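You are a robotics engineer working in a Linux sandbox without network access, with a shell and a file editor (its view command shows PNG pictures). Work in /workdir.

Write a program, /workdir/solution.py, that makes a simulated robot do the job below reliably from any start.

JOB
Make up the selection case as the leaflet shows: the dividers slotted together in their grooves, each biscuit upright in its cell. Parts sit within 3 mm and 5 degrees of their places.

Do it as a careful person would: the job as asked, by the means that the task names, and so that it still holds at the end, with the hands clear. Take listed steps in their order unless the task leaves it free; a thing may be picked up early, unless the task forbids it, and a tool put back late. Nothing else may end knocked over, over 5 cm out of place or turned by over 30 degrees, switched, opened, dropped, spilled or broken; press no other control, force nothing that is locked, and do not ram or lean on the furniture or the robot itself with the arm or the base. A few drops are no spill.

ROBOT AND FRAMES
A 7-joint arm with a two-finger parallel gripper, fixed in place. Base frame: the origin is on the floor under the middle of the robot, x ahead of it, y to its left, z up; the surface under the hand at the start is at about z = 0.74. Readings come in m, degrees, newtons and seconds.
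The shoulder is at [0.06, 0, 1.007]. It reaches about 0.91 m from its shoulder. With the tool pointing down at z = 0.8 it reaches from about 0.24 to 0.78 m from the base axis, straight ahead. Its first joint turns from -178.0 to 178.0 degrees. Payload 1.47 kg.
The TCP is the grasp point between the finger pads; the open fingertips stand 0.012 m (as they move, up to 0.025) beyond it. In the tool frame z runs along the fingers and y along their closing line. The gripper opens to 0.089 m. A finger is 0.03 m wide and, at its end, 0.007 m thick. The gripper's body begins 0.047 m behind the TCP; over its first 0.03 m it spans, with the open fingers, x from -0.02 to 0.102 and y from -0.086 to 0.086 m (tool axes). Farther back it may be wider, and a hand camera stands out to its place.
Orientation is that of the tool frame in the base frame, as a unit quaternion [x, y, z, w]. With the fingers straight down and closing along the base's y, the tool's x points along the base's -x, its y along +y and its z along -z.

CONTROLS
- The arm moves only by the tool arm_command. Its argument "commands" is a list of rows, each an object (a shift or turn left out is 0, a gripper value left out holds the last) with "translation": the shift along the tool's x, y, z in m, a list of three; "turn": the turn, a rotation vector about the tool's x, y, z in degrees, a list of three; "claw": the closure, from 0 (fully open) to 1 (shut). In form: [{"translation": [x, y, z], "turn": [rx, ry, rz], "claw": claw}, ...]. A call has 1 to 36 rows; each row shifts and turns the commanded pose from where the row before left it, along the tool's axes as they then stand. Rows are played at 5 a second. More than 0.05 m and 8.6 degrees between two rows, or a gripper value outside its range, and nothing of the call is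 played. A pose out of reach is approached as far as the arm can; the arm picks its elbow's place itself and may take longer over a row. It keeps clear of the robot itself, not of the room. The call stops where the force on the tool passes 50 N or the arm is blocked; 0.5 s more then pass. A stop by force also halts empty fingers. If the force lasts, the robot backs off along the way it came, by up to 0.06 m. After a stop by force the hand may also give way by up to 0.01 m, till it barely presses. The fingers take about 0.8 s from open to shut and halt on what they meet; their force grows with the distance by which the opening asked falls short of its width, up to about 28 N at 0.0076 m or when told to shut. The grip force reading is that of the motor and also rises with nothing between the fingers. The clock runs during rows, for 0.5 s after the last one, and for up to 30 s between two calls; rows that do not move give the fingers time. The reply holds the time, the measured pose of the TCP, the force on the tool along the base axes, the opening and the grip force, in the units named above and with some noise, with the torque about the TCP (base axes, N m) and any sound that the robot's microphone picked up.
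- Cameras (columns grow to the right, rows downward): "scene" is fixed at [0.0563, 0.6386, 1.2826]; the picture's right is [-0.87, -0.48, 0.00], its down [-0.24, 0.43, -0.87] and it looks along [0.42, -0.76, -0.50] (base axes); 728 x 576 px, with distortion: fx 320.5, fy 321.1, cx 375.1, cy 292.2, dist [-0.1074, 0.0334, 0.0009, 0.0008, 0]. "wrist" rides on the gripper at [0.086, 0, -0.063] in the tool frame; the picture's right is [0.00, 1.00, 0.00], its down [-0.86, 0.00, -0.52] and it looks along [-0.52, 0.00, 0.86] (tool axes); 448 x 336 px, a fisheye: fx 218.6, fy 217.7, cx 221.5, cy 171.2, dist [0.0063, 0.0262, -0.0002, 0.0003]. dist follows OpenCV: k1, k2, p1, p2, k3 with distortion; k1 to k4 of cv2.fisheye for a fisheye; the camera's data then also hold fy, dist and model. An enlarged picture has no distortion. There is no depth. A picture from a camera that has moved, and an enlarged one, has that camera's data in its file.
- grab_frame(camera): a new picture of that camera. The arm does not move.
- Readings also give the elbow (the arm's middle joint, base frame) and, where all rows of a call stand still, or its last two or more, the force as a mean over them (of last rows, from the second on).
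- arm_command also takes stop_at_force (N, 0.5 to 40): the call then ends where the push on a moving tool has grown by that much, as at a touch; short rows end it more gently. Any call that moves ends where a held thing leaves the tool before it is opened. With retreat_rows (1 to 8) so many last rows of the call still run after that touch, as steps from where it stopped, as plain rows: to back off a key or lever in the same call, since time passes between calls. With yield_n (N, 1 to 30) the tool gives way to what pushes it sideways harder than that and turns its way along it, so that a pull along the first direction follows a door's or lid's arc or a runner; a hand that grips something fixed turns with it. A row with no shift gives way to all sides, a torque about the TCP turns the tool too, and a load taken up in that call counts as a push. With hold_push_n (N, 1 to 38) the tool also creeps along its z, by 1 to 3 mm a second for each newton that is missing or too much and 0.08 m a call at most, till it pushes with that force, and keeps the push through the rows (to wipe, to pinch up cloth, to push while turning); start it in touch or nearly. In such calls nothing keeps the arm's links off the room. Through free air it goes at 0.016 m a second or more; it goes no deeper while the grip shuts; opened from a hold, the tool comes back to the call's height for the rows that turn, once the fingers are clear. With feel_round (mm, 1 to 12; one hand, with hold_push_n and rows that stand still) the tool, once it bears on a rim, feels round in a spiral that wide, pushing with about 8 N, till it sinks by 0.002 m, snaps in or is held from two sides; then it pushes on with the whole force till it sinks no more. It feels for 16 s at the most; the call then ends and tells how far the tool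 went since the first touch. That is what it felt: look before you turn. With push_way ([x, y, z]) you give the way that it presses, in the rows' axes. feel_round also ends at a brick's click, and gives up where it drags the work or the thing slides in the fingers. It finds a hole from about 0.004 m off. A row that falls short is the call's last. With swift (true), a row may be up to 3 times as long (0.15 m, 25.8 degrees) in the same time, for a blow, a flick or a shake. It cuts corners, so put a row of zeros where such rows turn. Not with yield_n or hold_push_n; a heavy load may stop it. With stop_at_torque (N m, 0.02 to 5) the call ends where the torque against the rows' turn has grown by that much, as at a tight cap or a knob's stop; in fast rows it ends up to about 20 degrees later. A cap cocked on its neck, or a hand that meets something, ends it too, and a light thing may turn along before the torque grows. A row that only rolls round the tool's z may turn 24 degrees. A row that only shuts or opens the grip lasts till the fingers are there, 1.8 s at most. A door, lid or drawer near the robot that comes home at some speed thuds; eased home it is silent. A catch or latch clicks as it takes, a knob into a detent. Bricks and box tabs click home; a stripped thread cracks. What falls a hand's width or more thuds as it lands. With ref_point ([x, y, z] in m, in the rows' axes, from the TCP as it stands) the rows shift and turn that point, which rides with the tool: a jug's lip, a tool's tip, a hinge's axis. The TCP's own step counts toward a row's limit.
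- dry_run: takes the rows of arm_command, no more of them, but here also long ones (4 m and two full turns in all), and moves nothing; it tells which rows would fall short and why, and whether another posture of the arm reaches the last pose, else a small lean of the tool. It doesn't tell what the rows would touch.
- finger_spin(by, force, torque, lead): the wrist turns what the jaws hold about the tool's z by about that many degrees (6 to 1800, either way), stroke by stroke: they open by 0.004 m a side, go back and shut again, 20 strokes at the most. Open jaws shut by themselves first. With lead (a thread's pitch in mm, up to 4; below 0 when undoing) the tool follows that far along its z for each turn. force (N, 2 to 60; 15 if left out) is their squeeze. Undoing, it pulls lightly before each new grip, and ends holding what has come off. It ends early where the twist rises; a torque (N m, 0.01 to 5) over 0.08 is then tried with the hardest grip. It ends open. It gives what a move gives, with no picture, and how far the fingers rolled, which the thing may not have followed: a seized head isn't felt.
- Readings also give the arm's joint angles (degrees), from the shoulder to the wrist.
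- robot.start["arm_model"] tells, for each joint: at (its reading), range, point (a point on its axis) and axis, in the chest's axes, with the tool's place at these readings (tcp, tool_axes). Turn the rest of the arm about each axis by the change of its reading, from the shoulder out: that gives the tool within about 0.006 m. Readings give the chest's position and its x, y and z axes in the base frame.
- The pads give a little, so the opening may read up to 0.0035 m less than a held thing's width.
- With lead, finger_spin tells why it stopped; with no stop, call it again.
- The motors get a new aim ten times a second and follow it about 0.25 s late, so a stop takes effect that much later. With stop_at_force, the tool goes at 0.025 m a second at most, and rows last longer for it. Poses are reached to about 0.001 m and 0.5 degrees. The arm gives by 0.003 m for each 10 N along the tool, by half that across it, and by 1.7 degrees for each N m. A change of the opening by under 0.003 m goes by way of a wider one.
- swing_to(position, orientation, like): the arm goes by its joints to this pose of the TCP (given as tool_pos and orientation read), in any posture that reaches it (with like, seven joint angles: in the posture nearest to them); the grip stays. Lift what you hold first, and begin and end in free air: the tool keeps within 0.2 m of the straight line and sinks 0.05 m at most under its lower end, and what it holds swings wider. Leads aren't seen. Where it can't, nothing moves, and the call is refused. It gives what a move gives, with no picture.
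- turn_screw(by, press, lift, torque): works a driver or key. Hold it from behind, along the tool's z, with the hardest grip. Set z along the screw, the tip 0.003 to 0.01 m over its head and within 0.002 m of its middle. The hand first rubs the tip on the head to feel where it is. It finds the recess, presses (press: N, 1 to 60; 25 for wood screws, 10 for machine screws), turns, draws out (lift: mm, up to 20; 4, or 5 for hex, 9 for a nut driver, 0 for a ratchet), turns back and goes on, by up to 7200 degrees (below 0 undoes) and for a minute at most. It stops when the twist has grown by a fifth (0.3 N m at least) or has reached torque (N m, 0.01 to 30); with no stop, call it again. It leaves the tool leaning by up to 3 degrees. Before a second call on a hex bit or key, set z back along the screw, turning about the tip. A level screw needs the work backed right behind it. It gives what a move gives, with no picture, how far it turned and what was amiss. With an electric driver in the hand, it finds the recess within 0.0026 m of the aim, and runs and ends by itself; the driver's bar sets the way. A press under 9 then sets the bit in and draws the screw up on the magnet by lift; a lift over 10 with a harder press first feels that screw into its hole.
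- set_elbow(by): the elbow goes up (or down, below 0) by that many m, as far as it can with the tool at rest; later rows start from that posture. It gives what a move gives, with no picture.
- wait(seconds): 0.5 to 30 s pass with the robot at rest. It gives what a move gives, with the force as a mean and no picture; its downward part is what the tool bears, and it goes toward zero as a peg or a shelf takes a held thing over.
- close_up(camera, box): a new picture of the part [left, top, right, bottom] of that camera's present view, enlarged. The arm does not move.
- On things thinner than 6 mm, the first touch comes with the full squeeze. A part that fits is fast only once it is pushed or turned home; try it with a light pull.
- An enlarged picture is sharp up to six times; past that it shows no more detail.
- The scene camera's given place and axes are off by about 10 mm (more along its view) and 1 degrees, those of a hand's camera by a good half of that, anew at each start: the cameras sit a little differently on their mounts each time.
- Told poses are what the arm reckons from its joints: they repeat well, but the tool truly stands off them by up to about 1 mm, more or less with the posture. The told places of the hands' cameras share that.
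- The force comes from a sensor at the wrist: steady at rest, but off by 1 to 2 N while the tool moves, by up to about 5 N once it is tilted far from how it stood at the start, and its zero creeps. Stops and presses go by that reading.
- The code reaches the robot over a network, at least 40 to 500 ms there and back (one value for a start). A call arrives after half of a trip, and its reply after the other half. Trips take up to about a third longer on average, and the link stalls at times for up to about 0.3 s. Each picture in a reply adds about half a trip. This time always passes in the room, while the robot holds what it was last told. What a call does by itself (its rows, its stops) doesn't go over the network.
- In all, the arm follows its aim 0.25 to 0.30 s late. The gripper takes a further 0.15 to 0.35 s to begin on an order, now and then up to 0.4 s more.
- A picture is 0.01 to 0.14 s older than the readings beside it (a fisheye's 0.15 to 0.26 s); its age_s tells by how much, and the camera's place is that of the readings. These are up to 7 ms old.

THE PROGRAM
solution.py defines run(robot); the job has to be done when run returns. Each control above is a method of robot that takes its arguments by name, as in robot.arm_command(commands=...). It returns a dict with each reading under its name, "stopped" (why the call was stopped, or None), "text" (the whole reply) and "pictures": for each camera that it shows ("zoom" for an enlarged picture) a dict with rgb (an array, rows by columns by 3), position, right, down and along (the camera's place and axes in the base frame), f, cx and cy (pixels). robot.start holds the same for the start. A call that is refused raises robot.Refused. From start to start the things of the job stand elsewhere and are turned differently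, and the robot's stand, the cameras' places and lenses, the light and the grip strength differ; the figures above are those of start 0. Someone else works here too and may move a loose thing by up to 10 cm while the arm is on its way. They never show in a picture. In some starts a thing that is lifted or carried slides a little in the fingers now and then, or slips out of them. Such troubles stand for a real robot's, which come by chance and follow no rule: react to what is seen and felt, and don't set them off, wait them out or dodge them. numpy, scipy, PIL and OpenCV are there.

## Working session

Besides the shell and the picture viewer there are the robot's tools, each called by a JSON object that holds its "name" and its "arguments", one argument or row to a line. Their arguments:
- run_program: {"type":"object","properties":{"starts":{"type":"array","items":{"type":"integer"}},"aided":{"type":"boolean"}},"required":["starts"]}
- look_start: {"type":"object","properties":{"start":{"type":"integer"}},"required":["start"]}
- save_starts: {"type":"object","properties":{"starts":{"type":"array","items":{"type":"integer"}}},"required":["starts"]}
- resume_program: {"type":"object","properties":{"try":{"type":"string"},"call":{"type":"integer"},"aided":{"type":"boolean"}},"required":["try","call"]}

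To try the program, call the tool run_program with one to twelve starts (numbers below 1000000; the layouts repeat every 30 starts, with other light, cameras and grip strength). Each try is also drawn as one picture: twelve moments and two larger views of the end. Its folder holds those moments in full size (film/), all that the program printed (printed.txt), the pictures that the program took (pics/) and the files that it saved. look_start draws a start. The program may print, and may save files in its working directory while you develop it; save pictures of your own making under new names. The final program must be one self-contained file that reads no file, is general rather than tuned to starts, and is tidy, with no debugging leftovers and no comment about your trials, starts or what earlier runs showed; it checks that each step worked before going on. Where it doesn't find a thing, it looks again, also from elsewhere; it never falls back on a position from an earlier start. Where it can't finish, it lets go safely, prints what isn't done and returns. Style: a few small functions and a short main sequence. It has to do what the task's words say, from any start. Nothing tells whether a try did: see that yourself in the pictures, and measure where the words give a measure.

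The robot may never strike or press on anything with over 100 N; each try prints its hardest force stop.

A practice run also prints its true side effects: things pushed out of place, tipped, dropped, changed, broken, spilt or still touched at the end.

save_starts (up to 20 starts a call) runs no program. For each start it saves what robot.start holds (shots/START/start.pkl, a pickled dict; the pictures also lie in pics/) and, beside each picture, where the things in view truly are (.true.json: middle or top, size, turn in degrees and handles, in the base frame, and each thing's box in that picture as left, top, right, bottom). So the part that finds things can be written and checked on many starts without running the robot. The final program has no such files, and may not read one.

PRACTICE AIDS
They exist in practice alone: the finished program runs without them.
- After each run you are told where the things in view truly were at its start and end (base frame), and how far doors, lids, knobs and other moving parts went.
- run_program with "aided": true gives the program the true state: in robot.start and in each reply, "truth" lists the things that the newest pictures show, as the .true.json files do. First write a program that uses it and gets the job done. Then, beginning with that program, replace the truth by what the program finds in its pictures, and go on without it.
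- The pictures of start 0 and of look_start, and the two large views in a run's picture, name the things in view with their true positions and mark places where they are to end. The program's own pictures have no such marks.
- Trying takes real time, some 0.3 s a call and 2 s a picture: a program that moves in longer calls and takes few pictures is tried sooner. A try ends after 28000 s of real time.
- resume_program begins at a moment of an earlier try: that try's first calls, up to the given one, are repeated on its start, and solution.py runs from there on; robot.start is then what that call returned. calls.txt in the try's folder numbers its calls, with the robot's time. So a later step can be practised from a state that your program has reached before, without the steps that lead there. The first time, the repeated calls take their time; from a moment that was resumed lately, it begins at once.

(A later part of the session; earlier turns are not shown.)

```bash
cd /workdir && cat p2_see.py
```

```text
def top_view(views, points):
    """The colours at the points, each from the nearest view that shows it, and NaN where none does."""
    distance = np.array([np.where(view.shows(points), apart(points, view.eye), np.inf) for view in views])
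    rgb = np.full(points.shape, np.nan, np.float32)
    for view, own in zip(views, (distance == distance.min(0)) & np.isfinite(distance)):
        rgb[own] = view.colours(points[own])
    return rgb


# ---------------------------------------------------------------- finding and measuring things

STANDING, FALLEN = ('cream', 'black'), ('fallen cream', 'fallen black')
DIVIDERS = STANDING + FALLEN
HEMMED_BY = {'cream': 'black', 'fallen cream': 'cream', 'fallen black': 'black'}
# for each biscuit the height and the radius of its topping, and the range of hues that it shows
TOPPINGS = {'lemon': (0.026, 0.018, 40, 68), 'jam': (0.027, 0.0125, -7, 5), 'chocolate': (0.0245, 0.016, 5, 19),
            'pistachio': (0.0233, 0.019, 72, 88), 'gem': (0.0223, 0.0162, -60, -8)}
DOUGH = (15, 50)
# a biscuit that lies on its side or upside down is known by the hue of its paper cup
TUMBLED = {'tumbled lemon': 49, 'tumbled jam': 1, 'tumbled chocolate': 15, 'tumbled pistachio': 95, 'tumbled gem': -16}
# for each kind a mix of red, green and blue that is higher inside its outline than outside
TONES = {'case': (0.7, 0.0, -0.7), 'leaflet': (1.0, 0.0, -0.4), 'cream': (-1.0, 1.8, -0.35), 'black': (-1.2, 0.0, 0.7),
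         'lemon': (0.2, 0.4, -0.35), 'jam': (0.15, -0.65, 0.4), 'chocolate': (-0.8, -0.6, 1.15),
         'pistachio': (-0.3, 0.8, -0.3), 'gem': (0.4, -1.0, 0.6),
         'fallen cream': (-1.0, 1.8, -0.35), 'fallen black': (-1.2, 0.0, 0.7)}
# from close by a black divider can gleam brighter than what is round it, so hue counts for more there
SHEEN = (-0.3, -0.3, 0.8)
# for the rough search: its step, how far inside and outside the outline it looks, and its step of yaw
SEARCHES = {'case': (0.004, 0.004, 0.006, 3), 'leaflet': (0.004, 0.005, 0.008, 1.5),
            **dict.fromkeys(STANDING, (0.002, 0.002, 0.008, 2)), **dict.fromkeys(FALLEN, (0.003, 0.005, 0.006, 2)),
            **dict.fromkeys(TOPPINGS, (0.0015, 0.004, 0.002, 360))}


def rectangle(length, width, yaw, counts):
    """Points along the ends and sides of a level rectangle about the origin, and their outward normals."""
    points, normals = [], []
    for side in range(4):
        out, half, count = bearing(yaw + 90 * side), np.roll([length, width], side) / 2, counts[side % 2]
        along = (np.arange(count) - (count - 1) / 2) * 2 * (half[1] - 0.001) / count
        points.append(half[0] * out + np.outer(along, np.cross(Z, out)))
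        normals.append(np.tile(out, (count, 1)))
    return np.concatenate(points), np.concatenate(normals)


def outline(kind, yaw):
    """The level edge by which a thing is known, with its foot at the origin: points and outward normals."""
    if kind in TOPPINGS:
        height, radius = TOPPINGS[kind][:2]
        normals = bearing(np.arange(0, 360, 5))
        return radius * normals + height * Z, normals
    if kind == 'leaflet':
        along = np.linspace(-LEAFLET_HALF, LEAFLET_HALF, 211)
        return np.outer(along, bearing(yaw + 90)), np.tile(-bearing(yaw), (len(along), 1))
    if kind == 'case':
        points, normals = rectangle(2 * CASE_HALF, 2 * CASE_HALF, yaw, (24, 24))
        return points + CASE_HEIGHT * Z, normals
    width, height = (DIVIDER_HEIGHT, DIVIDER_THICK) if kind in FALLEN else (DIVIDER_THICK, DIVIDER_HEIGHT)
    points, normals = rectangle(DIVIDER_LENGTH - 0.002, width, yaw, (9, 45))
    return points + height * Z, normals


def top_of(kind):
    return outline(kind, 0)[0][0, 2] * Z


def tone(kind, rgb):
    return np.sqrt(rgb + 10) @ np.float32(TONES[kind])


def soften(step):
    return step / (1 + np.abs(step))


def match_map(windows, inner, outer):
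    """For each window of a map of tones, how evenly the tone falls from its inner to its outer pixels."""
    total = squares = 0
    for a, b in zip(inner, outer):
        step = cv2.patchNaNs(soften(windows[..., a[0], a[1]] - windows[..., b[0], b[1]]))
        total, squares = total + step / len(inner), squares + step * step / len(inner)
    return total - 0.6 * np.sqrt(np.abs(squares - total ** 2))


def candidates(kind, views, middle, span):
    """The places within the span (x, y, yaw) of the middle that look most like this kind, with their scores."""
    step, inside, outside, turn = SEARCHES[kind]
    edge = outline(kind, 0)[0]
    margin = int((np.linalg.norm(edge[:, :2], axis=1).max() + outside) / step) + 1
    counts = (np.array(span[:2]) / step).astype(int) + margin
    plane = middle[:3] + grid(*(step * np.arange(-count, count + 1) for count in counts), edge[:1, 2])[:, :, 0]
    tones = cv2.GaussianBlur(tone(kind, top_view(views, plane)), (3, 3), 0)
    windows = np.lib.stride_tricks.sliding_window_view(tones, (2 * margin + 1,) * 2)
    plane = plane[margin:-margin, margin:-margin]
    best, best_yaw = np.zeros((2, *plane.shape[:2]))
    for yaw in middle[3] + turn * np.arange(-(span[2] // turn), span[2] // turn + 1):
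        points, normals = (part[::3, :2] / step for part in outline(kind, yaw))
        inner, outer = (np.rint(points + gap * normals).astype(int) + margin for gap in (-inside, outside))
        score = match_map(windows, inner, outer)
        best_yaw[score > best] = yaw
        best = np.maximum(best, score)
    while best.max() > 0.1:
        peak = np.unravel_index(best.argmax(), best.shape)
        place = np.r_[plane[peak][:2], middle[2], best_yaw[peak]]
        yield Thing(kind, place, best[peak])
        best[(np.abs(relative(plane, place)) < [0.025 if kind in TOPPINGS else 0.15, 0.025]).all(-1)] = 0


def contrast(kind, view, points, gaps):
    """How much more like this kind the view looks a gap inside of the points than a gap outside."""
    step = np.sqrt(view.colours(points - gaps) + 10) - np.sqrt(view.colours(points + gaps) + 10)
    return soften(step @ TONES[kind] + (step @ SHEEN + 0.6 * np.abs(step[..., 1]) if 'black' in kind else 0))


def refine(kind, place, views, freedom, edges=None, reach=14):
    """Moves the place (along, across, round: as far as each is free) to where its outline, or the edges that face
    the given ways, fit best."""
    moves = np.r_[np.c_[sides(place[3]), [0, 0]], [[0, 0, 0, 500]]]
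    rough = [(0.001, 0.0007, reach)] if kind in DIVIDERS else [(0.002, 0.002, 4), (0.0012, 0.0007, 3)]
    for gap, step, count in rough + [(0.0008, 0.0002, 3)]:
        steps, scores = step * np.arange(-count, count + 1), []
        changes = grid(*(steps if free else [0] for free in freedom)).reshape(-1, 3) @ moves
        turns = Rotation.from_euler('z', -changes[:, 3:], degrees=True).as_matrix()
        for view in views:
            points, normals = outline(kind, place[3])
            if kind == 'case':  # the foot of a wall that faces the camera shows too
                facing = ((view.eye - place[:3] - points) * normals).sum(1) > 0
                points, normals = np.r_[points, points[facing] * [1, 1, 0]], np.r_[normals, normals[facing]]
            used = view.shows(place[:3] + points) & (edges is None or np.inner(normals, edges).max(1) > 0.5)
            moved = points[used] @ turns + (place + changes)[:, None, :3]
            scores.append(contrast(kind, view, moved, gap * normals[used] @ turns))
        scores = np.concatenate(scores, 1)
        if scores.shape[1] < 5:
            return Thing(kind, place, 0.0)
        best = scores.mean(1).argmax()
        place = place + changes[best]
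    return Thing(kind, place, scores[best].mean() - 0.6 * scores[best].std())


def measure(kind, guess, views):
    """The case or a biscuit within a few millimetres of the guess."""
    return refine(kind, guess, views, (1, 1, kind == 'case'))


def toward(place, eye):
    """The level unit vectors along and across the place that point to the eye's side of it."""
    return sides(place[3]) * np.sign(relative(eye, place))[:, None]


def slide_to_end(kind, place, width, view):
    """A divider, moved lengthwise till its nearer end is at the edge where the strip stops standing out."""
    along, across = toward(place, view.eye)
    spans = np.arange(0.04, 0.135, 0.001)
    line = place[:3] + top_of(kind) + np.outer(spans, along)
    ridge = np.array([[contrast(kind, view, line + side * width / 2, side * gap) for gap in (0.0007, 0.0012, 0.002)]
                      for side in (across, -across)]).max(1).mean(0)
    fit = np.cumsum(ridge - 0.45 * np.median(ridge[:30])) + 5 * contrast(kind, view, line, 0.0015 * along)
    return refine(kind, shifted(place, (spans[fit.argmax()] - DIVIDER_LENGTH / 2) * along), [view], (1, 0, 0), [along])


def measure_standing(kind, guess, view):
    """A divider on its edge, from above. Shadows can pass for a black one, so it has to show more clearly."""
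    across = sides(guess[3])[1]
    flanks = refine(kind, guess, [view], (0, 1, 1), [across, -across])
    end = slide_to_end(kind, flanks.place, DIVIDER_THICK, view)
    return end._replace(score=min(1.5 * end.score, flanks.score) - 0.1 * (kind == 'black'))


def face_marks(place, view):
    """How much more the left half of a fallen divider's face looks notched than its right, and how streaky it is."""
    steps = np.arange(-160, 161) * 0.0005
    points = place[:3] + DIVIDER_THICK * Z + grid(steps, np.linspace(0.009, -0.009, 7)) @ sides(place[3])
    face = np.sqrt(view.colours(points) + 10)
    halves = np.array([face[:, :3], face[:, 4:]]).mean(2)
    cuts = ((halves[:, 8:-8] - halves[:, :-16]) * (halves[:, 8:-8] - halves[:, 16:])).sum(-1)
    left, right = sum(np.sqrt(cuts[:, np.abs(steps[8:-8] - notch) < 0.005].max(1, initial=0))
                      for notch in (-PITCH / 2, PITCH / 2))
    return left - right, np.median(np.abs(np.diff(face[..., 1], 2)).max(1))


def measure_fallen(kind, guess, view):
    """A divider on its face, with the edge that belongs on top to the left of its yaw. Its width tells its height."""
    across = sides(guess[3])[1]
    guess = refine(kind, guess, [view], (0, 1, 1), [across, -across]).place
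    left, right = (refine(kind, guess, [view], (0, 1, 1), [edge], reach=6) for edge in (across, -across))
    place, width = (left.place + right.place) / 2, DIVIDER_HEIGHT + (left.place - right.place)[:3] @ across
    ray = view.eye - place[:3] - top_of(kind)
    rise = np.clip(ray[2] * (1 - DIVIDER_HEIGHT / width), TABLE - place[2], TABLE + 0.035 - place[2])
    end = slide_to_end(kind, shifted(place, rise * (Z + ray @ across / ray[2] * across)), DIVIDER_HEIGHT, view)
    notched, streaky = face_marks(end.place, view)
    score = min(1.5 * end.score, min(left.score, right.score) + 0.18, 0.13 * abs(notched), 0.7 - 0.6 * streaky) - 0.1
    return Thing(kind, end.place + [0, 0, 0, 180 * ((notched > 0) != (kind == 'fallen cream'))], score)


def locate(kind, guess, view):
    """The thing near the guess in a close view, taken to stand at the guess's height."""
    rough = candidates(kind, [view], guess, (0.03, 0.03, 0) if kind in TOPPINGS else (0.008, 0.016, 6))
    starts = [thing.place for thing in itertools.islice(rough, 1)]
    if kind in TOPPINGS:
        return measure(kind, starts[0], [view]) if starts else Thing(kind, guess, 0.0)
    measure_divider = measure_fallen if kind in FALLEN else measure_standing
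    return max((measure_divider(kind, start, view) for start in [guess, *starts]), key=lambda thing: thing.score)


def sight(kind, guess, view):
    """The thing near the guess in a view from above; a biscuit may stand low or up on something."""
    if kind not in TOPPINGS:
        return locate(kind, guess, view)
    found = [locate(kind, np.r_[guess[:2], foot, 0], view) for foot in (guess[2], TABLE + 0.015, TABLE + CASE_HEIGHT)]
    return max((thing for thing in found if has_topping(kind, thing.place, [view])),
               key=lambda thing: thing.score, default=Thing(kind, guess, 0.0))


def triangulate(thing, above, aside):
    """A thing that was sighted from above, at the height where the line of sight of a second view meets that one."""
    kind, place, _ = thing
    far = -toward(place, aside.eye)[1]
    if kind in STANDING:
        other = refine(kind, shifted(place, 0.003 * far), [aside], (0, 1, 1), [far])
    else:
        other = locate(kind, place, aside)
    rays = np.array([above.eye - place[:3], aside.eye - other.place[:3]]) - top_of(kind)
    first, second = rays / rays[:, 2:]
    way = far if kind in STANDING else first - second
    rise = np.clip((other.place - place)[:3] @ way / ((first - second) @ way), TABLE - place[2], 0.035)
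    thing = locate(kind, shifted(place, rise * (Z if kind in STANDING else first)), above)
    return thing._replace(score=min(thing.score, other.score + 0.08 * (kind in TOPPINGS)))


def chroma(rgb):
    """Colours as complex numbers: the size is the saturation and the angle the hue, which glare leaves alone."""
    rgb = np.nan_to_num(rgb)
    return rgb @ np.exp(2j * np.pi * np.arange(3) / 3) / (rgb.max(-1) + 1)


def topping(kind, place, views, share):
    """The colours on this share of the radius of a biscuit's top."""
    height, radius = TOPPINGS[kind][:2]
    disc = np.multiply.outer(np.linspace(0.2, share, 4) * radius, bearing(np.arange(0, 360, 20)))
    return chroma(top_view(views, place[:3] + disc + height * Z))


def hue_within(colours, low, high):
    return (np.abs(np.angle(colours, deg=True) - (low + high) / 2) < (high - low) / 2) & (np.abs(colours) > 0.06)


def has_topping(kind, place, views):
    return hue_within(topping(kind, place, views, 0.6).mean(), *TOPPINGS[kind][2:])


def is_genuine(thing, above, aside):
    """Tells a black divider from a shadow by its dark flank, and a biscuit's top from its paper cup by the dough
    under it or, on a macaron, by its even hue."""
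    kind, place, score = thing
    if kind in STANDING:
        face = grid(np.linspace(-0.08, 0.08, 33), [0.002], [0.012, 0.016, 0.02]) @ [*toward(place, aside.eye), Z]
        shade = np.median(aside.colours(place[:3] + face)[..., 1]) / np.median(aside.rgb[..., 1])
        return kind == 'cream' or shade < 0.42
    if kind == 'pistachio':
        return hue_within(topping(kind, place, [above], 0.85), *TOPPINGS[kind][2:]).mean() > 0.75
    x, y, _ = aside.eye - place[:3]
    front = 0.019 * bearing(np.degrees(np.arctan2(y, x)) + np.arange(-30, 31, 3))
    flank = chroma(aside.colours(place[:3] + front + np.multiply.outer(np.linspace(0.019, 0.024, 6), [Z]))).mean()
    if kind == 'lemon':  # its dough is redder or paler than its icing, and its cup is not
        change = flank / topping(kind, place, [aside], 0.6).mean()
        return score > 0.27 and np.angle(change, deg=True) + 15 * abs(change) < 16
    return hue_within(flank, *DOUGH)


def pleat_yaw(points, ripple):
    """The way that the pleats of a paper cup run, from the ripple of brightness at these points."""
    yaws = np.arange(0, 180, 5)
    waves = np.multiply.outer(2j * np.pi / np.linspace(0.0038, 0.0053, 6), bearing(yaws + 90))
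    return yaws[np.abs(np.exp(waves @ points.T) @ ripple).max(0).argmax()]


def cups(kind, views, middle, span):
    """Patches of the colour and size of a tumbled biscuit's paper cup. The yaw is that of its axis."""
    plane = middle[:3] + grid(*(np.arange(-half, half, 0.001) for half in span[:2]), [0.025])[:, :, 0]
    rgb = np.nan_to_num(top_view(views, plane))
    colour = chroma(cv2.blur(rgb, (3, 3))) / np.exp(1j * np.radians(TUMBLED[kind]))
    alike = (np.abs(np.angle(colour, deg=True)) < 7) & (np.abs(colour) > 0.11)
    labels, count = ndimage.label(ndimage.binary_opening(ndimage.binary_closing(alike), iterations=4))
    ripple = ndimage.gaussian_laplace(np.log(rgb.sum(-1) + 10), 0.8) * ndimage.binary_erosion(labels, iterations=3)
    for patch in (labels == label + 1 for label in range(count)):
        narrow, broad = np.sqrt(np.linalg.eigvalsh(np.cov(plane[patch, :2].T)))
        if narrow > 0.0035 and 0.007 < broad < 0.015:
            yield Thing(kind, np.r_[plane[patch, :2].mean(0), middle[2], pleat_yaw(plane[patch], ripple[patch])], 0.25)


def search(kind, views):
    """Places on the table that look like this kind. Dividers may lie high, so each view is searched alone."""
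    if kind in DIVIDERS:
        found = [candidates(kind, [view], np.r_[BENCH_MIDDLE[0], view.eye[1], RACK_FLOOR, 0], (0.3, 0.15, 90))
                 for view in views]
    else:
        found = [(cups if kind in TUMBLED else candidates)(kind, views, shifted(BENCH_MIDDLE, 0.002 * Z), BENCH_SPAN)]
    return [thing for things in found for thing in itertools.islice(things, 40)]


def coincide(thing, place):
    """Whether the thing is roughly at this place."""
    if thing.kind not in DIVIDERS:
        return np.abs(relative(thing.place, place)).max() < (PITCH / 2 if thing.kind in TUMBLED else 0.018)
    parallel = abs(wrap(thing.place[3] - place[3], 180)) < 7
    return parallel and (np.abs(relative(thing.place, place)) < [0.07, 0.017]).all()


def grain_yaw(case, views):
    """The case's yaw, turned so that it runs with the grain of its floor, as its labelled wall does."""
    steps = np.linspace(-0.06, 0.06, 61)
    floor = case[:3] + 0.006 * Z + grid(steps, steps) @ sides(case[3])
    nearest = min(views, key=lambda view: apart(view.eye, case))
    shade = np.log(nearest.colours(floor)[..., 1] + 10)
    stripes = [shade.mean(axis) for axis in (0, 1)]
    ripple = [np.abs(ndimage.gaussian_filter1d(line, 2, order=2))[5:-5].mean() for line in stripes]
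    return case[3] + 90 * np.argmax(ripple)


def rim_sightings(view, case, reach):
    """Points of the case's rim (along, across), the pixels where that edge shows, and its normals there."""
    points, normals = outline('case', case[3])
    points += case[:3]
    steps, step = np.linspace(-reach, reach, 41, retstep=True)
    rgb = view.colours(points[:, None] + steps[:, None] * normals[:, None])
    fall = ndimage.gaussian_filter1d(rgb[..., 2] - rgb[..., 0], max(1, 0.0006 / step), order=1, mode='nearest') / step
    clear = view.shows(points) & (fall.max(1) > 3000) & (((view.eye - points) * normals).sum(1) < 0)
    points, normals, found = points[clear], normals[clear], steps[fall.argmax(1)][clear]
    along = view.pixels(points + 0.001 * np.cross(Z, normals)) - view.pixels(points)
    across = along[:, ::-1] * [1, -1] / np.linalg.norm(along, axis=1, keepdims=True)
    return relative(points, case), view.pixels(points + found[:, None] * normals), across


def calibrate(views, case):
    """How the camera sits on its mount and where the case is, from the case's rim in several views."""
    def errors(state, sightings):
        middle = np.r_[state[:2], TABLE + CASE_HEIGHT]
        for view, (rim, pixels, across) in zip(views, sightings):
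            view.remount(state[3:])
            yield ((view.pixels(middle + rim @ sides(state[2])) - pixels) * across).sum(1)

    state = np.r_[case[[0, 1, 3]], np.zeros(6)]
    for reach in (0.02, 0.008, 0.004, 0.003):
        sightings = [rim_sightings(view, np.r_[state[:2], TABLE, state[2]], reach) for view in views]
        state = least_squares(lambda guess: np.concatenate([*errors(guess, sightings), 30 * guess[3:]]), state,
                              loss='soft_l1', f_scale=0.3, x_scale='jac').x
    return state[3:], np.r_[state[:2], TABLE, state[2]]
```

```bash
cd /workdir && cat p3_plan.py
```

```text
# ---------------------------------------------------------------- reach and clearance

def outward(points):
    """The bearings of the points from the shoulder."""
    return np.degrees(np.arctan2(points[..., 1], points[..., 0] - SHOULDER[0]))


def slack(poses):
    """How much farther than these poses the arm could stretch."""
    fingers = axes(poses)[..., 2]
    wrist = poses[..., :3] - 0.2468 * fingers - SHOULDER
    along = (wrist * fingers).sum(-1)
    return 0.6488 - np.hypot(along, np.linalg.norm(np.cross(wrist, fingers), axis=-1) - 0.076)


def hand_balls(opening, with_divider):
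    """Balls (x, y, z, radius) in the tool frame that cover the fingers, the hand, the camera and the wrist."""
    tip, pad = fingertip(opening), opening / 2
    balls = [(0.012, pad + 0.003, tip - 0.004, 0.004), (-0.012, pad + 0.003, tip - 0.004, 0.004),
             (0.009, pad + 0.006, tip - 0.018, 0.007), (-0.009, pad + 0.006, tip - 0.018, 0.007),
             (0, pad + 0.003, tip - 0.004, 0.004), (0, pad + 0.005, tip - 0.04, 0.016), (0, pad + 0.02, -0.035, 0.016),
             (0, 0.048 + opening / 4, -0.06, 0.018), (0, 0.02, -0.085, 0.04), (0, 0, -0.14, 0.046), (0, 0, -0.2, 0.05),
             (0, 0, -0.27, 0.065), (0.088, 0.005, -0.068, 0.025), (0.06, 0, -0.11, 0.025)]
    balls += [(x, 0, 0.02, 0.012) for x in (-0.085, -0.045, 0.045, 0.085) if with_divider]
    return np.r_[balls, np.multiply(balls, [1, -1, 1, 1])]


def outside(*excesses):
    """The distance to a convex body from how far points are beyond each of its faces; below 0 inside it."""
    return np.linalg.norm(np.maximum(excesses, 0), axis=0) + np.minimum(np.max(excesses, axis=0), 0)


def backed(poses, distance):
    """The poses drawn back along the fingers."""
    return shifted(poses, -distance * axes(poses)[..., 2])


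def reaching(point, beyond, headings, leans, rolls=(0,)):
    """The hand poses that have the point this far beyond the TCP."""
    return backed(grid(*point[:3, None], wrap(np.array(headings)), leans, rolls).reshape(-1, 6), beyond)


def hover(poses):
    return shifted(poses, 0.045 * Z)


def working_slack(poses):
    return np.minimum(slack(poses), slack(hover(poses)))


def viewpoints(pose, kind):
    """Two poses over a grasp: one shows a thing of this kind from above, the other from farther aside."""
    along, across = sides(pose[3])
    if kind in DIVIDERS and pose[4] < RAKING_LEAN:
        return shifted(pose, 0.085 * Z), shifted(pose, 0.06 * Z - 0.055 * np.sign(across @ pose[:3]) * across)
    return shifted(pose, 0.06 * Z - 0.07 * along), hover(pose)


def scoops(place):
    """The hand poses that have one finger under the top edge of a divider that lies on the case's rim."""
    middle = np.r_[place[:2], TABLE + CASE_HEIGHT + DIVIDER_THICK / 2]
    return np.r_[reaching(middle, 0.016, [place[3]], [0], [-45]), reaching(middle, 0.016, [place[3] + 180], [0], [45])]


def rakes(place):
    """The hand poses that stretch out to put the fingertips on a far divider, toward its nearer end."""
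    point = place[:3] + 0.06 * toward(place, SHOULDER)[0] + 0.014 * bearing(outward(place)) + 0.012 * Z
    return reaching(point, fingertip(0), [outward(point)], range(RAKING_LEAN, 61, 5))


def biscuit_places(things):
    return [thing.place for thing in things if thing.kind in TOPPINGS and thing.score > 0.3]


def waypoints(corners, step):
    """Poses along straight lines through the corners, at most a row's length and turn apart."""
    way = [corners[0]]
    for corner in corners[1:]:
        change = corner - way[-1]
        count = int(np.ceil(max(np.linalg.norm(change[:3]) / step, np.linalg.norm(change[3:]) / 7)))
        way += list(np.linspace(way[-1], corner, count + 1)[1:])
    return np.array(way)


# ---------------------------------------------------------------- the robot and its table

class Arm:
    """The robot's moves and pictures."""

    def __init__(self, robot):
        self.robot, self.reading, self.asked = robot, robot.start, OPEN
        self.mount, self.tint, self.taken_from, self.stuck = np.zeros(6), np.ones(3), None, False

    @property
    def pose(self):
        turn = Rotation.from_quat(self.reading['orientation']) * Rotation.from_matrix(FINGERS_DOWN)
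        heading, roll, pitch = turn.as_euler('ZXY', degrees=True)
        return np.r_[self.reading['tool_pos'], heading, -pitch, roll]

    @property
    def opening(self):
        return self.reading['gripper_width']

    @property
    def holding(self):
        return self.opening > self.asked + 0.0015

    @property
    def strained(self):
        """Whether the arm has fallen short, its elbow has wandered far round or its wrist has bent over."""
        _, _, upper_arm, _, forearm, wrist, _ = self.reading['joint angles']
        return self.stuck or abs(upper_arm) > 45 or abs(forearm) > 90 or wrist < 0

    def unwind(self):
        """Swings to the pose of rest, with the elbow up and the wrist free to turn both ways."""
        self.stuck = False
        with contextlib.suppress(self.robot.Refused):
            self.reading = self.robot.swing_to(position=REST[:3].tolist(), like=EASY_JOINTS,
                                               orientation=Rotation.from_matrix(axes(REST)).as_quat().tolist())

    def play(self, rows, **options):
        """Plays the rows; tells whether a touch ended them."""
        for first in range(0, len(rows), 36):
            self.reading = self.robot.arm_command(commands=rows[first:first + 36], **options)
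            stopped = self.reading['stopped']
            if stopped and 'as was asked' in stopped:
                return True
            if stopped:
                self.reading = self.robot.wait(seconds=1)  # the fingers' reading counts only once they are at rest
                raise Trouble(stopped)
        return False

    def move(self, *corners, step=0.035, **options):
        """Goes along straight lines through the corners; tells whether a touch ended that."""
        way = waypoints([self.pose, *corners], step)
        rows = [{'translation': (axes(a).T @ (b - a)[:3]).tolist(),
                 'turn': Rotation.from_matrix(axes(a).T @ axes(b)).as_rotvec(degrees=True).tolist()}
                for a, b in zip(way, way[1:])]
        touched = self.play(rows + [{}, {}], **options)
        if not touched and np.linalg.norm(self.pose[:3] - way[-1, :3]) > 0.008:
            self.stuck = True
            raise Trouble('the arm fell short of its aim')
        return touched

    def settle(self, pose):
        """Goes to the pose and takes up most of what it is then off by."""
        self.move(pose, step=0.02)
        error = self.pose - pose
        if np.abs(error[:3]).max() > 0.0006 or np.abs(error[3:]).max() > 0.2:
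            self.move(pose + error / 2)

    def lower(self, pose, force=3):
        """Sinks gently to the pose or to a touch; tells how far above the pose it ended."""
        self.move(pose, step=0.003, stop_at_force=force)
        return self.pose[2] - pose[2]

    def grip(self, opening):
        if opening != self.asked:
            self.asked = opening
            self.play([{'claw': 1 - opening / OPEN}])

    def look(self):
        picture = self.robot.grab_frame(camera='wrist')['pictures']['wrist']
        return View(picture, self.pose, self.opening, self.mount, self.tint)


class Bench:
    """What is known of the table, and the choice of poses and ways that keep clear of what stands on it."""

    def __init__(self, arm):
        self.arm, self.case, self.leaflet, self.mishap = arm, None, None, SHOULDER
        self.views, self.first_seen, self.loose, self.tried, self.done = [], [], [], [], []

    def goal(self, part):
        offset = PITCH * np.array([part.along, part.across]) @ sides(self.case[3])
        return np.r_[self.case[:2] + offset[:2], part.foot, self.case[3] + part.turn]

    def over_case(self, place, margin=0):
        return np.abs(relative(place, self.case)).max() < CASE_HALF + margin

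    def look_from(self, pose):
        """A picture from this pose, or from as near to it as the arm's reach and the leaflet allow."""
        poses = pose - np.outer(np.arange(0, 0.2, 0.005), np.eye(6)[0])
        self.travel(poses[np.argmax((slack(poses) > 0.005) & (self.clearance(poses, self.arm.opening) > 0.005))])
        return self.arm.look()

    def ease_arm(self):
        """Takes a strained arm up into free air and unwinds it."""
        if self.arm.strained:
            with contextlib.suppress(Trouble):
                self.travel(backed(np.r_[REST[:3] + 0.2 * Z, self.arm.pose[3:]], -0.2))
            self.arm.unwind()

    def scan(self, shift):
        """Pictures the whole table from above, and finds the case and the leaflet."""
        self.views = []
        for y in np.linspace(-0.27, 0.39, 4)[::-1 if self.arm.pose[1] > 0.06 else 1]:
            self.views.append(self.look_from(np.array([0.6 - abs(shift), y + shift, 1.02, 90, 15, 0])))
        self.find_furniture()
        self.ease_arm()

    def spot(self, kind, middle, span):
        thing = next(candidates(kind, self.views, middle, span), None)
        if thing is None or thing.score < 0.2:
            raise Trouble(f'the {kind} is not to be seen')
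        return thing.place

    def find_furniture(self):
        """Finds the case, and the leaflet that stands beyond it."""
        case = measure('case', self.spot('case', BENCH_MIDDLE, (*BENCH_SPAN[:2], 45)), self.views).place
        case[3] = grain_yaw(case, self.views) if self.case is None else self.case[3] + wrap(case[3] - self.case[3], 90)
        self.leaflet = self.spot('leaflet', np.r_[case[0] + 0.3, BENCH_MIDDLE[1:]], (0.25, BENCH_SPAN[1], 24))
        self.case = case

    def case_views(self):
        """Pictures of the whole case from two opposite sides."""
        headings = (90, -90) if self.arm.pose[3] > 0 else (-90, 90)
        return [self.look_from(np.r_[self.case[:2], 0.9, heading, 0, 0]) for heading in headings]

    def track_case(self, views):
        """Measures the case afresh in close views; tells whether it is still where it was."""
        seen = measure('case', self.case, views)
        steady = apart(seen.place, self.case) < 0.003
        if seen.score >= SEEN:
            self.case = seen.place
        return seen.score >= SEEN and steady

    def tune_camera(self, shift):
        """Learns the camera's colour cast from the grey table, and its true place on the hand from the case."""
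        self.scan(shift)
        rgb = np.concatenate([view.picture['rgb'][20:200, 60:330].reshape(-1, 3) for view in self.views]) + 1.0
        self.arm.tint = np.median(rgb / rgb[:, 1:2], axis=0)
        views = [View(view.picture, view.pose, view.opening, np.zeros(6), self.arm.tint)
                 for view in self.views + self.case_views()]
        mount, self.case = calibrate(views, self.case)
        if not all(self.track_case([view]) for view in views[-2:]):
            raise Trouble('the views of the case disagree')
        self.arm.mount, self.views, self.case = mount, views[:-2], None
        self.find_furniture()
        self.list_loose([*STANDING, *TOPPINGS])
        self.first_seen = list(self.loose)

    def survey(self, shift=0.0):
        """Looks afresh for all the parts that are still wanted, however they stand or lie."""
        self.scan(shift)
        wanted = {part.kind for part in PARTS if part not in self.done}
        self.list_loose([kind for kind in (*DIVIDERS, *TOPPINGS, *TUMBLED) if kind.split()[-1] in wanted])

    def list_loose(self, kinds):
        """Lists the likeliest places for each kind; a stray one is likelier where the hand last lost it."""
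        self.loose = []
        for kind in kinds:
            found = [Thing(kind, place, score + 0.15 * (kind not in TOPPINGS and apart(place, self.mishap) < 0.1))
                     for _, place, score in search(kind, self.views)]
            for thing in itertools.islice(filter(self.plausible, sorted(found, key=self.promise, reverse=True)), 4):
                self.loose.append(thing)

    def promise(self, thing):
        """A thing's score, raised for a divider that stands by the first one seen and lowered by each vain visit."""
        racked = thing.kind in STANDING and any(apart(first.place, thing.place) < 0.16 for first in self.first_seen[:1])
        visits = [guess for guess in self.tried if guess.kind == thing.kind and coincide(thing, guess.place)]
        return thing.score + 0.15 * racked - 0.2 * sum(1 - guess.score for guess in visits)

    def is_fixture(self, thing):
        """Whether the thing may be a wall of the case or its shadow, or a part that is already in its place."""
        alike = STANDING if thing.kind in DIVIDERS else TOPPINGS if thing.kind in TUMBLED else [thing.kind]
        return any(coincide(thing, self.goal(part)) for part in self.done + CASE_WALLS if part.kind in alike)

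    def plausible(self, thing):
        """Rules out the leaflet's prints, what is built into the case, and what is listed already."""
        kind, place, score = thing
        back, side = relative(place, self.leaflet)
        if back > -0.02 and abs(side) < LEAFLET_HALF + 0.02:
            return False
        if self.is_fixture(thing) and not (kind in FALLEN and score > 0.42):
            return False
        if kind not in DIVIDERS:
            return kind in TUMBLED or has_topping(kind, place, self.views)
        rivals = [other for other in self.loose if other.kind == kind or other.score > score]
        return not any(coincide(thing, rival.place) for rival in rivals)

    def take_guess(self, kind):
        """The likeliest loose thing of this kind, struck off the list. One that the hand may have left on the case
        comes first, a hemmed-in one last."""
        def urgency(thing):
            on_case = self.arm.taken_from is not None and self.over_case(thing.place, 0.07 * (kind in STANDING))
            neighbours = [other.place for other in self.loose if other.kind == HEMMED_BY.get(thing.kind)]
            hemmed_in = any(apart(neighbour, thing.place) < 0.055 for neighbour in neighbours[:2])
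            return self.promise(thing) + (thing.score > 0.32) * (0.3 + 0.3 * on_case - 0.3 * hemmed_in)

        best = sorted((thing for thing in self.loose if thing.kind.endswith(kind)), key=urgency)[-1:]
        self.loose = [thing for thing in self.loose if not any(thing is guess for guess in best)]
        self.tried += best
        return best

    def free_spot(self, place, poses):
        """A plain piece of table or tray, within easy reach, that has room for these poses about the place."""
        right = min(other[1] for other in biscuit_places(self.first_seen) + [place])
        plane = grid(np.arange(0.4, 0.78, 0.003), np.arange(right - 0.03, self.case[1] + 0.1, 0.003), [TABLE])[:, :, 0]
        shade = np.log(np.nan_to_num(top_view(self.views, plane))[..., 2] + 10)
        rough = ndimage.maximum_filter(ndimage.gaussian_gradient_magnitude(shade, 1), 21, mode='constant', cval=1)
        spots, rough = plane[::2, ::2].reshape(-1, 3), rough[::2, ::2].ravel()
        cost = sum(self.effort(shifted(np.tile(pose, (len(spots), 1)), spots - place[:3]), 0.07, place) for pose in poses)
        return np.r_[spots[np.argmin(cost + 1000 * rough + 100 * np.abs(apart(spots, SHOULDER) - 0.6))], 0]

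    def corner(self, kind):
        """A level rest for a dropped divider: across the case's nearest corner, where a finger gets under its edge."""
        rests = [Part(kind, *1.11 * sides(turn)[1, :2], turn, TABLE + CASE_HEIGHT) for turn in range(45, 360, 90)]
        return min(rests, key=lambda rest: apart(self.goal(rest), SHOULDER))

    def clearance(self, poses, opening, target=None):
        """The hand's room in each pose: from the leaflet and, near a target, from the low things round that."""
        if self.leaflet is None:
            return np.ones(len(poses))
        balls = hand_balls(opening, opening < 0.025)
        points = poses[:, None, :3] + balls[:, :3] @ axes(poses).swapaxes(1, 2)
        height = points[..., 2] - TABLE
        back, side = np.moveaxis(relative(points, self.leaflet), -1, 0)
        cos, sin, _ = bearing(LEAFLET_SLANT)
        gaps = [outside(height * sin - back * cos, np.abs(side) - LEAFLET_HALF, height - LEAFLET_HEIGHT) - 0.006]
        if target is not None:
            gaps.append(height + 0.004)
            gaps += [outside(apart(points, other) - BISCUIT_RADIUS, points[..., 2] - other[2] - BISCUIT_HEIGHT)
                     for other in biscuit_places(self.loose) if apart(other, target) > 0.025]
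            if not self.over_case(target):
                gaps.append(outside(np.abs(relative(points, self.case)).max(-1) - CASE_HALF, height - CASE_HEIGHT))
        return (np.min(gaps, axis=0) - balls[:, 3]).min(1)

    def can_work(self, poses, opening):
        """Which of the poses the arm can take without touching the leaflet."""
        untwisted = np.abs(poses[:, 3] - outward(poses)) <= 140
        return (self.clearance(poses, opening) > -0.004) & (working_slack(poses) > 0.006) & untwisted

    def effort(self, poses, opening, target):
        """How awkward it is to work on the target in each pose; FORBIDDEN or more where it can't be done."""
        room = np.minimum(self.clearance(poses, opening, target), self.clearance(hover(poses), opening, target))
        cramped = np.maximum(0.008 - room, 0) + np.maximum(0.01 - working_slack(poses), 0)
        heading, lean, roll = poses.T[3:]
        turning = np.abs(np.abs(heading) - 90) + np.abs(heading - self.arm.pose[3])
        barred = ~self.can_work(poses, opening)
        return np.abs(lean) + 5 * np.abs(roll) + 0.02 * turning + 4000 * cramped + FORBIDDEN * barred

    def choose(self, poses, opening, target, extra=0):
        if not self.can_work(poses, opening).any():
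            raise OutOfReach('the hand cannot get there')
        return poses[(self.effort(poses, opening, target) + extra).argmin()]

    def travel(self, goal):
        """Takes the shortest way, over the things on the table, that leaves the leaflet alone."""
        def cost(corners):
            way = waypoints(corners, 0.015)
            cramped = np.maximum(0.02 - self.clearance(way, self.arm.opening), 0)
            strained = 5 * np.maximum(0.003 - slack(way), 0) + np.maximum(0.22 - apart(way, SHOULDER), 0)
            return apart(way[1:], way[:-1]).sum() + 2000 * ((cramped + strained) ** 2).sum()

        first, last = (shifted(pose, max(TRAVEL_HEIGHT - pose[2], 0) * Z) for pose in (self.arm.pose, goal))
        detours = [0 * Z] + [length * bearing(angle) for length in (0.05, 0.12, 0.22) for angle in (180, 215)]
        ways = ([first, shifted(first, a), shifted(last, b), last] for a in detours for b in detours)
        self.arm.move(*min(ways, key=cost), goal)
```

```bash
cd /workdir && cat p4_job.py
```

```text
# ---------------------------------------------------------------- handling

# The hand poses in which a thing can be taken; the fingers' opening as they come, the steps by which they shut till
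# they hold it and their opening as they leave; and the widest opening that they can show with only that thing in them.
Hold = namedtuple('Hold', 'poses wide steps free widest', defaults=[0.046])
BY_FACES, BY_EDGES = (0.026, [0.0], 0.02, 0.0065), (0.033, [0.02], 0.033, 0.0265)
GENTLY = [0.033, 0.029, 0.025, 0.021]


def hold_for(bench, thing):
    kind, place, _ = thing
    foot, lengthwise = place[:3], place[3] + np.array([0, 180])
    if kind in STANDING:
        return Hold(reaching(foot + 0.018 * Z, 0.014, lengthwise, range(0, 36, 5), (0, -3, 3)), *BY_FACES)
    if kind in FALLEN:
        poses = reaching(foot - 0.004 * Z, 0.0247, lengthwise, range(0, RAKING_LEAN, 5))
        return Hold(poses if bench.can_work(poses, BY_EDGES[0]).any() else rakes(place), *BY_EDGES)
    offset, headings = wrap(relative(place, bench.case), PITCH), range(-150, 151, 10)
    if bench.over_case(place) and kind in TUMBLED and np.abs(offset).max() > 0.023:  # it can only lie on the walls
        foot = np.r_[foot[:2], TABLE + CASE_HEIGHT]
    if bench.over_case(place) and foot[2] < CASE_FLOOR + 0.01:
        middle = np.r_[foot[:2], CASE_FLOOR + 0.0185] - offset @ sides(bench.case[3])
        poses = reaching(middle, 0.0237, bench.case[3] + np.arange(0, 360, 90), range(0, 21, 5))
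        if kind in TUMBLED or np.abs(offset).max() > 0.003:  # it is first shoved off the walls from above them
            return Hold(poses, 0.06, [0.0415, *GENTLY], 0.0425)
        return Hold(poses, 0.0425, [0.032], 0.0425)
    if kind in TUMBLED:
        return Hold(reaching(foot + 0.015 * Z, 0.016, headings, (-15, 0, 20, 40, 60)), 0.064, GENTLY, 0.054)
    return Hold(np.r_[reaching(foot + 0.0155 * Z, 0.0237, headings, range(0, 21, 5)),
                      reaching(foot + 0.0175 * Z, 0.018, headings, range(25, 71, 5))], 0.054, [0.034], 0.0425)


def landings(thing, grasp, goal):
    """The hand poses that bring a thing, taken with this grasp, onto the goal."""
    kind, place, _ = thing
    if kind in FALLEN:
        turns = np.array([180 * (abs(wrap(grasp[3] - place[3])) > 90)])
    else:
        turns = np.arange(0, 360, 180 if kind in STANDING else 90)
    held = (grasp[:3] - place[:3]) @ sides(grasp[3])[0], grasp[2] - place[2] - 0.012
    turned = grid(wrap(goal[3] + turns), [grasp[4]], (0, -3, 3) if kind in STANDING else [0]).reshape(-1, 3)
    offsets = Rotation.from_euler('ZX', turned[:, ::2], degrees=True).apply([held[0], 0, held[1]])
    return np.c_[goal[:3] + 0.012 * Z + offsets, turned]


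def plan_grasp(bench, thing, part):
    """The grasp that suits both the taking and the placing, and has the thing midway between the fingers."""
    hold, goal = hold_for(bench, thing), bench.goal(bench.corner(thing.kind) if thing.kind in FALLEN else part)
    if thing.kind in TUMBLED:  # it is to be tipped over, so it is taken across its axis and with little lean
        heading, lean, _ = hold.poses.T[3:]
        return bench.choose(hold.poses, hold.wide, thing.place, np.abs(wrap(heading - thing.place[3], 180)) + 2 * lean)
    ends = np.concatenate([landings(thing, grasp, goal) for grasp in hold.poses])
    placing = bench.effort(ends, hold.free, goal).reshape(len(hold.poses), -1).min(1)
    askew = np.array([abs(relative(thing.place, grasp)[1]) for grasp in hold.poses])
    extra = np.minimum(placing, 100) + 20000 * np.maximum(askew - 0.0014, 0)
    return bench.choose(hold.poses, hold.wide, thing.place, extra)


def approach(arm, bench, guess, part, sidestep):
    """Confirms and measures a thing from two sides. Gives it, with the hand near its grasp, or else None."""
    def look_at(thing, which):
        pose = viewpoints(plan_grasp(bench, thing, part), part.kind)[which]
        return bench.look_from(shifted(pose, sidestep * bearing(pose[3]) + abs(sidestep) * Z))

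    arm.grip(hold_for(bench, guess).wide)
    above = look_at(guess, 0)
    patches = cups(guess.kind, [above], guess.place, (0.05, 0.05)) if guess.kind in TUMBLED else []
    cup = next(filter(bench.plausible, patches), None)
    kinds = [kind for kind in SEARCHES if kind.endswith(part.kind)]
    thing = max((sight(kind, (cup or guess).place, above) for kind in kinds), key=lambda thing: thing.score)
    if thing.kind in FALLEN and thing.score >= (1.6 * SEEN if bench.is_fixture(thing) else SEEN):
        return thing
    if thing.score < SEEN or bench.is_fixture(thing):
        return cup
    aside = look_at(thing, 1)
    if bench.over_case(thing.place):
        bench.track_case([above, aside])
    thing = triangulate(thing, above, aside)
    return thing if thing.score >= SEEN and is_genuine(thing, above, aside) else cup


def guesses(bench, kind):
    """Where a thing of this kind may be: first as last known, then as fresh looks round the table suggest. A biscuit
    may also have dropped into an empty cell, most likely where the hand lost it."""
    for shift, radius, count in ((None, 0, 1), (0.0, 0.04, 4), (0.075, 0, 6), (-0.075, np.inf, 8)):
        if shift is not None:
            bench.survey(shift)
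        cells = [bench.goal(part) for part in PARTS if part not in bench.done and kind in TOPPINGS]
        yield from (Thing(f'tumbled {kind}', cell, 0.0) for cell in cells if apart(cell, bench.mishap) < radius)
        for _ in range(count):
            yield from bench.take_guess(kind)


def is_occupied(arm, bench, grasp):
    """Feels whether something lies in the cell of this grasp."""
    height = feel(arm, bench, grasp)
    arm.move(hover(grasp))
    return height > grasp[2]


def find(arm, bench, part):
    """Goes to a thing of the part's kind. Glare or shadow can hide it, so a likely place gets several looks."""
    for guess in guesses(bench, part.kind):
        for sidestep in (0, 0.03, -0.03) if guess.score > 0.35 else [0]:
            with contextlib.suppress(OutOfReach):
                thing = approach(arm, bench, guess, part, sidestep)
                if thing or not guess.score and is_occupied(arm, bench, plan_grasp(bench, guess, part)):
                    return thing or guess
    raise Missing('it is not to be found within reach')


def sits_at(thing, goal, tolerance):
    kind, place, score = thing
    aligned = kind in TOPPINGS or abs(wrap(place[3] - goal[3], 360 if kind in FALLEN else 180)) < 5
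    down = place[2] - goal[2] < (0.004 if kind in STANDING else 0.025 if kind in FALLEN else 0.01)
    return score >= SEEN and aligned and down and apart(place, goal) < tolerance


def release(arm, opening):
    arm.grip(opening)
    arm.move(backed(arm.pose, 0.022), hover(arm.pose), step=0.02)


def close_on(arm, hold, grasp, leeway):
    """Sinks to within the leeway of the grasp and shuts the fingers, step by step till they have a firm hold."""
    for opening in hold.steps:
        short = arm.lower(grasp, force=4)
        if short > leeway:
            return
        if short > 0.0015:
            arm.move(shifted(arm.pose, max(fingertip(opening) - fingertip(arm.opening), 0.0005) * Z))
        arm.taken_from = arm.pose, hold.free
        arm.grip(opening)
        if arm.opening > opening + 0.003:
            return


def pick(arm, bench, hold, grasps, leeway):
    """Tries the grasps in turn and lifts. Gives the pose that took hold."""
    for grasp in grasps:
        bench.travel(hover(grasp))
        arm.grip(hold.wide)
        arm.settle(backed(grasp, 0.012 + leeway))
        close_on(arm, hold, grasp, leeway)
        if arm.holding and arm.opening < hold.widest:
            taken = arm.pose
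            arm.move(shifted(taken, 0.025 * Z), step=0.01)
            return taken
        release(arm, max(hold.free, min(arm.opening + 0.005, hold.wide)))
    raise EmptyHanded('the fingers did not get hold of it')


def set_down(arm, bench, pose, opening):
    bench.travel(hover(pose))
    arm.lower(shifted(pose, -0.006 * Z))
    release(arm, opening)


def put_aside(arm, bench, thing, grasp):
    """Sets a held biscuit down where it is easy to take again; a tumbled one is tipped over on the way."""
    poses = reaching(thing.place[:3] + 0.018 * Z, 0.016, [-90], [62, -15]) if thing.kind in TUMBLED else [grasp]
    spot = bench.free_spot(thing.place, poses)
    landing = shifted(poses[0], spot[:3] - thing.place[:3])
    bench.travel(hover(hover(landing)))
    set_down(arm, bench, landing, 0.054)
    return Thing(thing.kind, spot, 1.0)


def carry(arm, bench, part, thing, grasp, opening):
    """Brings the held thing over its goal, and gives its landing pose once the case is seen to be there."""
    def landing():
        return bench.choose(landings(thing, grasp, bench.goal(part)), opening, bench.goal(part))

    for attempt in range(8):
        views = [bench.look_from(pose) for pose in viewpoints(landing(), 'case')]
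        if not arm.holding:
            raise Trouble('it slipped out of the fingers')
        if bench.track_case(views):
            return landing()
        if attempt % 3 == 2:
            bench.survey()
    raise Trouble('the case cannot be measured')


def slot_in(arm, landing):
    """Pushes a divider home; where it catches, it is tried a little farther along."""
    for nudge in (0, 0.0015, -0.0015, 0.003, -0.003):
        aim = shifted(landing, nudge * bearing(landing[3]) - 0.002 * Z)
        arm.settle(shifted(aim, 0.038 * Z))
        height = arm.lower(aim, force=5)
        for _ in range(2):
            if height > 0.006:
                height = arm.lower(aim, force=6)
        if height < 0.01:
            break


def stand_in(arm, landing):
    """Lowers a thing in the case, as deep as the fingers fit between the walls."""
    tips = landing[2] + fingertip(arm.opening) * axes(landing)[2, 2] - CASE_FLOOR
    aim = shifted(landing, max(0.018 - tips, 0) * Z)
    arm.settle(shifted(aim, 0.03 * Z))
    if arm.lower(aim) > 0.009 and arm.lower(aim) > 0.009:
        raise Trouble('something is in its way in the case')
    if apart(arm.pose, aim) > 0.0004:
        arm.move(np.r_[aim[:2], arm.pose[2:]])


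def feel(arm, bench, pose):
    """Lowers the shut fingertips onto what is under this pose; tells at what height they touch."""
    arm.grip(0.0)
    bench.travel(hover(pose))
    arm.lower(shifted(pose, -0.02 * Z))
    return arm.pose[2]


def drag(arm, bench, pose, shift, press=0.003):
    """Draws what is under this pose along, with the fingertips pressed on it or hooked behind its wall."""
    feel(arm, bench, pose)
    pressed = shifted(arm.pose, -press * Z)
    arm.move(pressed, shifted(pressed, shift), step=0.003, stop_at_force=12)
    arm.move(hover(arm.pose))


def drag_clear(arm, bench, grasp):
    """Feels which side of a fallen divider is blocked, and draws it the other way."""
    away = min(np.outer([0.02, -0.02], sides(grasp[3])[1]), key=lambda side: feel(arm, bench, shifted(grasp, side)))
    drag(arm, bench, grasp, 0.8 * away)


def get_case_in_reach(arm, bench):
    """Draws the case a little nearer if the arm does not reach all the places in it."""
    holds = [hold_for(bench, Thing(part.kind, bench.goal(part), 1.0)) for part in PARTS]
    spare = min(working_slack(hold.poses).max() for hold in holds)
    if spare < 0.01:
        yaw = wrap(bench.case[3], 90)
        floor = np.r_[bench.case[:2], CASE_FLOOR] - 0.078 * bearing(yaw)
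        pose = reaching(floor, fingertip(0), [yaw + 90], [0])[0]
        drag(arm, bench, pose, (spare - 0.03) * bearing(yaw), press=-0.004)
        bench.survey()


def rescue(arm, bench, thing):
    """Lays or stands a dropped divider across a corner of the case. Gives it as it should then be."""
    hold, rest = hold_for(bench, thing), bench.corner(thing.kind)
    middle = plan_grasp(bench, thing, rest)
    if middle[4] >= RAKING_LEAN:
        drag(arm, bench, middle, -0.035 * bearing(middle[3]))
        raise OutOfReach('it had to be drawn nearer first')
    aside, deeper = [0.05, 0.0035] @ sides(middle[3]), -0.015 * Z * (thing.kind in FALLEN)
    grasps = np.array([shifted(middle, shift) for shift in (0 * Z, deeper, deeper + aside, deeper - aside)])
    try:
        grasp = pick(arm, bench, hold, grasps[bench.can_work(grasps, hold.wide)], leeway=0.035)
    except EmptyHanded:
        if thing.kind in FALLEN:
            drag_clear(arm, bench, middle)
        raise
    arm.move(hover(arm.pose))
    if not bench.can_work(landings(thing, grasp, bench.goal(rest)), hold.free).any():
        rest = rest._replace(turn=rest.turn + 180)  # from there it is turned round with a better grasp
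    set_down(arm, bench, carry(arm, bench, rest, thing, grasp, hold.free), hold.free)
    return Thing(thing.kind, bench.goal(rest), 1.0)


def stand_up(arm, bench, kind, place):
    """Turns a divider that lies across the case's corner onto its edge there. Gives it as it should then be."""
    hold, rest = Hold(scoops(place), *BY_FACES), bench.goal(bench.corner(kind))
    grasp = bench.choose(hold.poses, hold.wide, place)
    upright = np.r_[rest[:3] + 0.032 * Z, grasp[3], 0, 0]
    bench.travel(hover(upright))
    pick(arm, bench, hold, [grasp], leeway=0.02)
    set_down(arm, bench, upright, hold.free)
    return Thing(kind, rest, 1.0)


def bring(arm, bench, part, thing):
    """Takes the thing to the part's place, or to a halt on the way there. Gives it as it should then stand."""
    astray = thing.kind in FALLEN or thing.kind in STANDING and thing.place[2] > RACK_FLOOR + 0.004
    if astray and not sits_at(thing, bench.goal(bench.corner(thing.kind)), 0.007):
        return rescue(arm, bench, thing)
    if thing.kind in FALLEN:
        return stand_up(arm, bench, part.kind, thing.place)
    hold = hold_for(bench, thing)
    grasp = pick(arm, bench, hold, [plan_grasp(bench, thing, part)], 0.025 if thing.kind in TUMBLED else 0.01)
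    if part.kind in TOPPINGS and bench.over_case(thing.place):
        arm.move(hover(grasp))
    if thing.kind in TUMBLED or thing.kind in TOPPINGS and grasp[4] > 22:  # such a lean does not fit into a cell
        return put_aside(arm, bench, thing, grasp)
    if part.kind in TOPPINGS and apart(thing.place, bench.goal(part)) < 0.015:  # it only has to be centred
        landing = min(landings(thing, grasp, bench.goal(part)), key=lambda pose: abs(pose[3] - grasp[3]))
    else:
        landing = carry(arm, bench, part, thing, grasp, hold.free)
    (slot_in if part.kind in STANDING else stand_in)(arm, landing)
    release(arm, hold.free)
    return Thing(part.kind, bench.goal(part), 1.0)


def free_hand(arm, bench):
    """Puts back what a failed step left in the hand; an arm that stays strained does so without turning it."""
    bench.ease_arm()
    if arm.holding and arm.taken_from:
        pose, opening = arm.taken_from
        set_down(arm, bench, np.r_[pose[:3], arm.pose[3:]] if arm.strained else pose, opening)
        bench.ease_arm()


def title(part):
    return f'{part.kind} {"divider" if part.kind in STANDING else "biscuit"} for place {part.along, part.across}'


def install(arm, bench, part, closeness=0.0021):
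    """Fetches the part and puts it in the case, till it is seen to sit in its place; tells whether it does."""
    for attempt in range(20):
        try:
            free_hand(arm, bench)
            if part.kind in STANDING:
                get_case_in_reach(arm, bench)
            thing = find(arm, bench, part)
            tolerance = 0.02 if part.kind in STANDING else closeness + 0.0004 * (attempt > 8)
            if thing.kind == part.kind and sits_at(thing, bench.goal(part), tolerance):
                bench.done, bench.tried, arm.taken_from = bench.done + [part], [], None
                return True
            moved = bring(arm, bench, part, thing)
            bench.loose.append(moved)
        except Trouble as trouble:
            print(f'{title(part)}: {trouble}')
            if isinstance(trouble, Missing):
                break
            bench.loose, bench.mishap = [], arm.pose
    return False


# ---------------------------------------------------------------- the job

def get_ready(arm, bench):
    arm.unwind()
    for shift in (0.0, 0.0, 0.06):
        with contextlib.suppress(Trouble):
            return bench.tune_camera(shift)
    raise Trouble('the case cannot be made out')


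def fill_case(arm, bench):
    for part in PARTS:
        if part not in bench.done and not install(arm, bench, part) and part.kind in STANDING:
            raise Trouble('the biscuits cannot go in without the dividers')


def look_over(arm, bench):
    """Checks the filled case, and sees again to each biscuit that no longer seems to sit in its place."""
    free_hand(arm, bench)
    arm.grip(OPEN)
    views = bench.case_views()
    if not bench.track_case(views):
        bench.survey()
    for part in [part for part in bench.done if part.kind in TOPPINGS
                 and not sits_at(measure(part.kind, bench.goal(part), views), bench.goal(part), 0.0022)]:
        bench.done.remove(part)
        bench.loose.append(Thing(part.kind, bench.goal(part), 1.0))
        install(arm, bench, part, closeness=0.0026)


def run(robot):
    arm = Arm(robot)
    bench = Bench(arm)
    try:
        get_ready(arm, bench)
        fill_case(arm, bench)
        look_over(arm, bench)
    except Exception as trouble:  # whatever it is, the hand still has to be freed and taken clear
        print(f'Stopped: {trouble}')
    with contextlib.suppress(Trouble, robot.Refused):
        free_hand(arm, bench)
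        bench.travel(REST)
    left = [title(part) for part in PARTS if part not in bench.done]
    print('Not done: ' + ', '.join(left) if left else 'The selection case is made up.')
```

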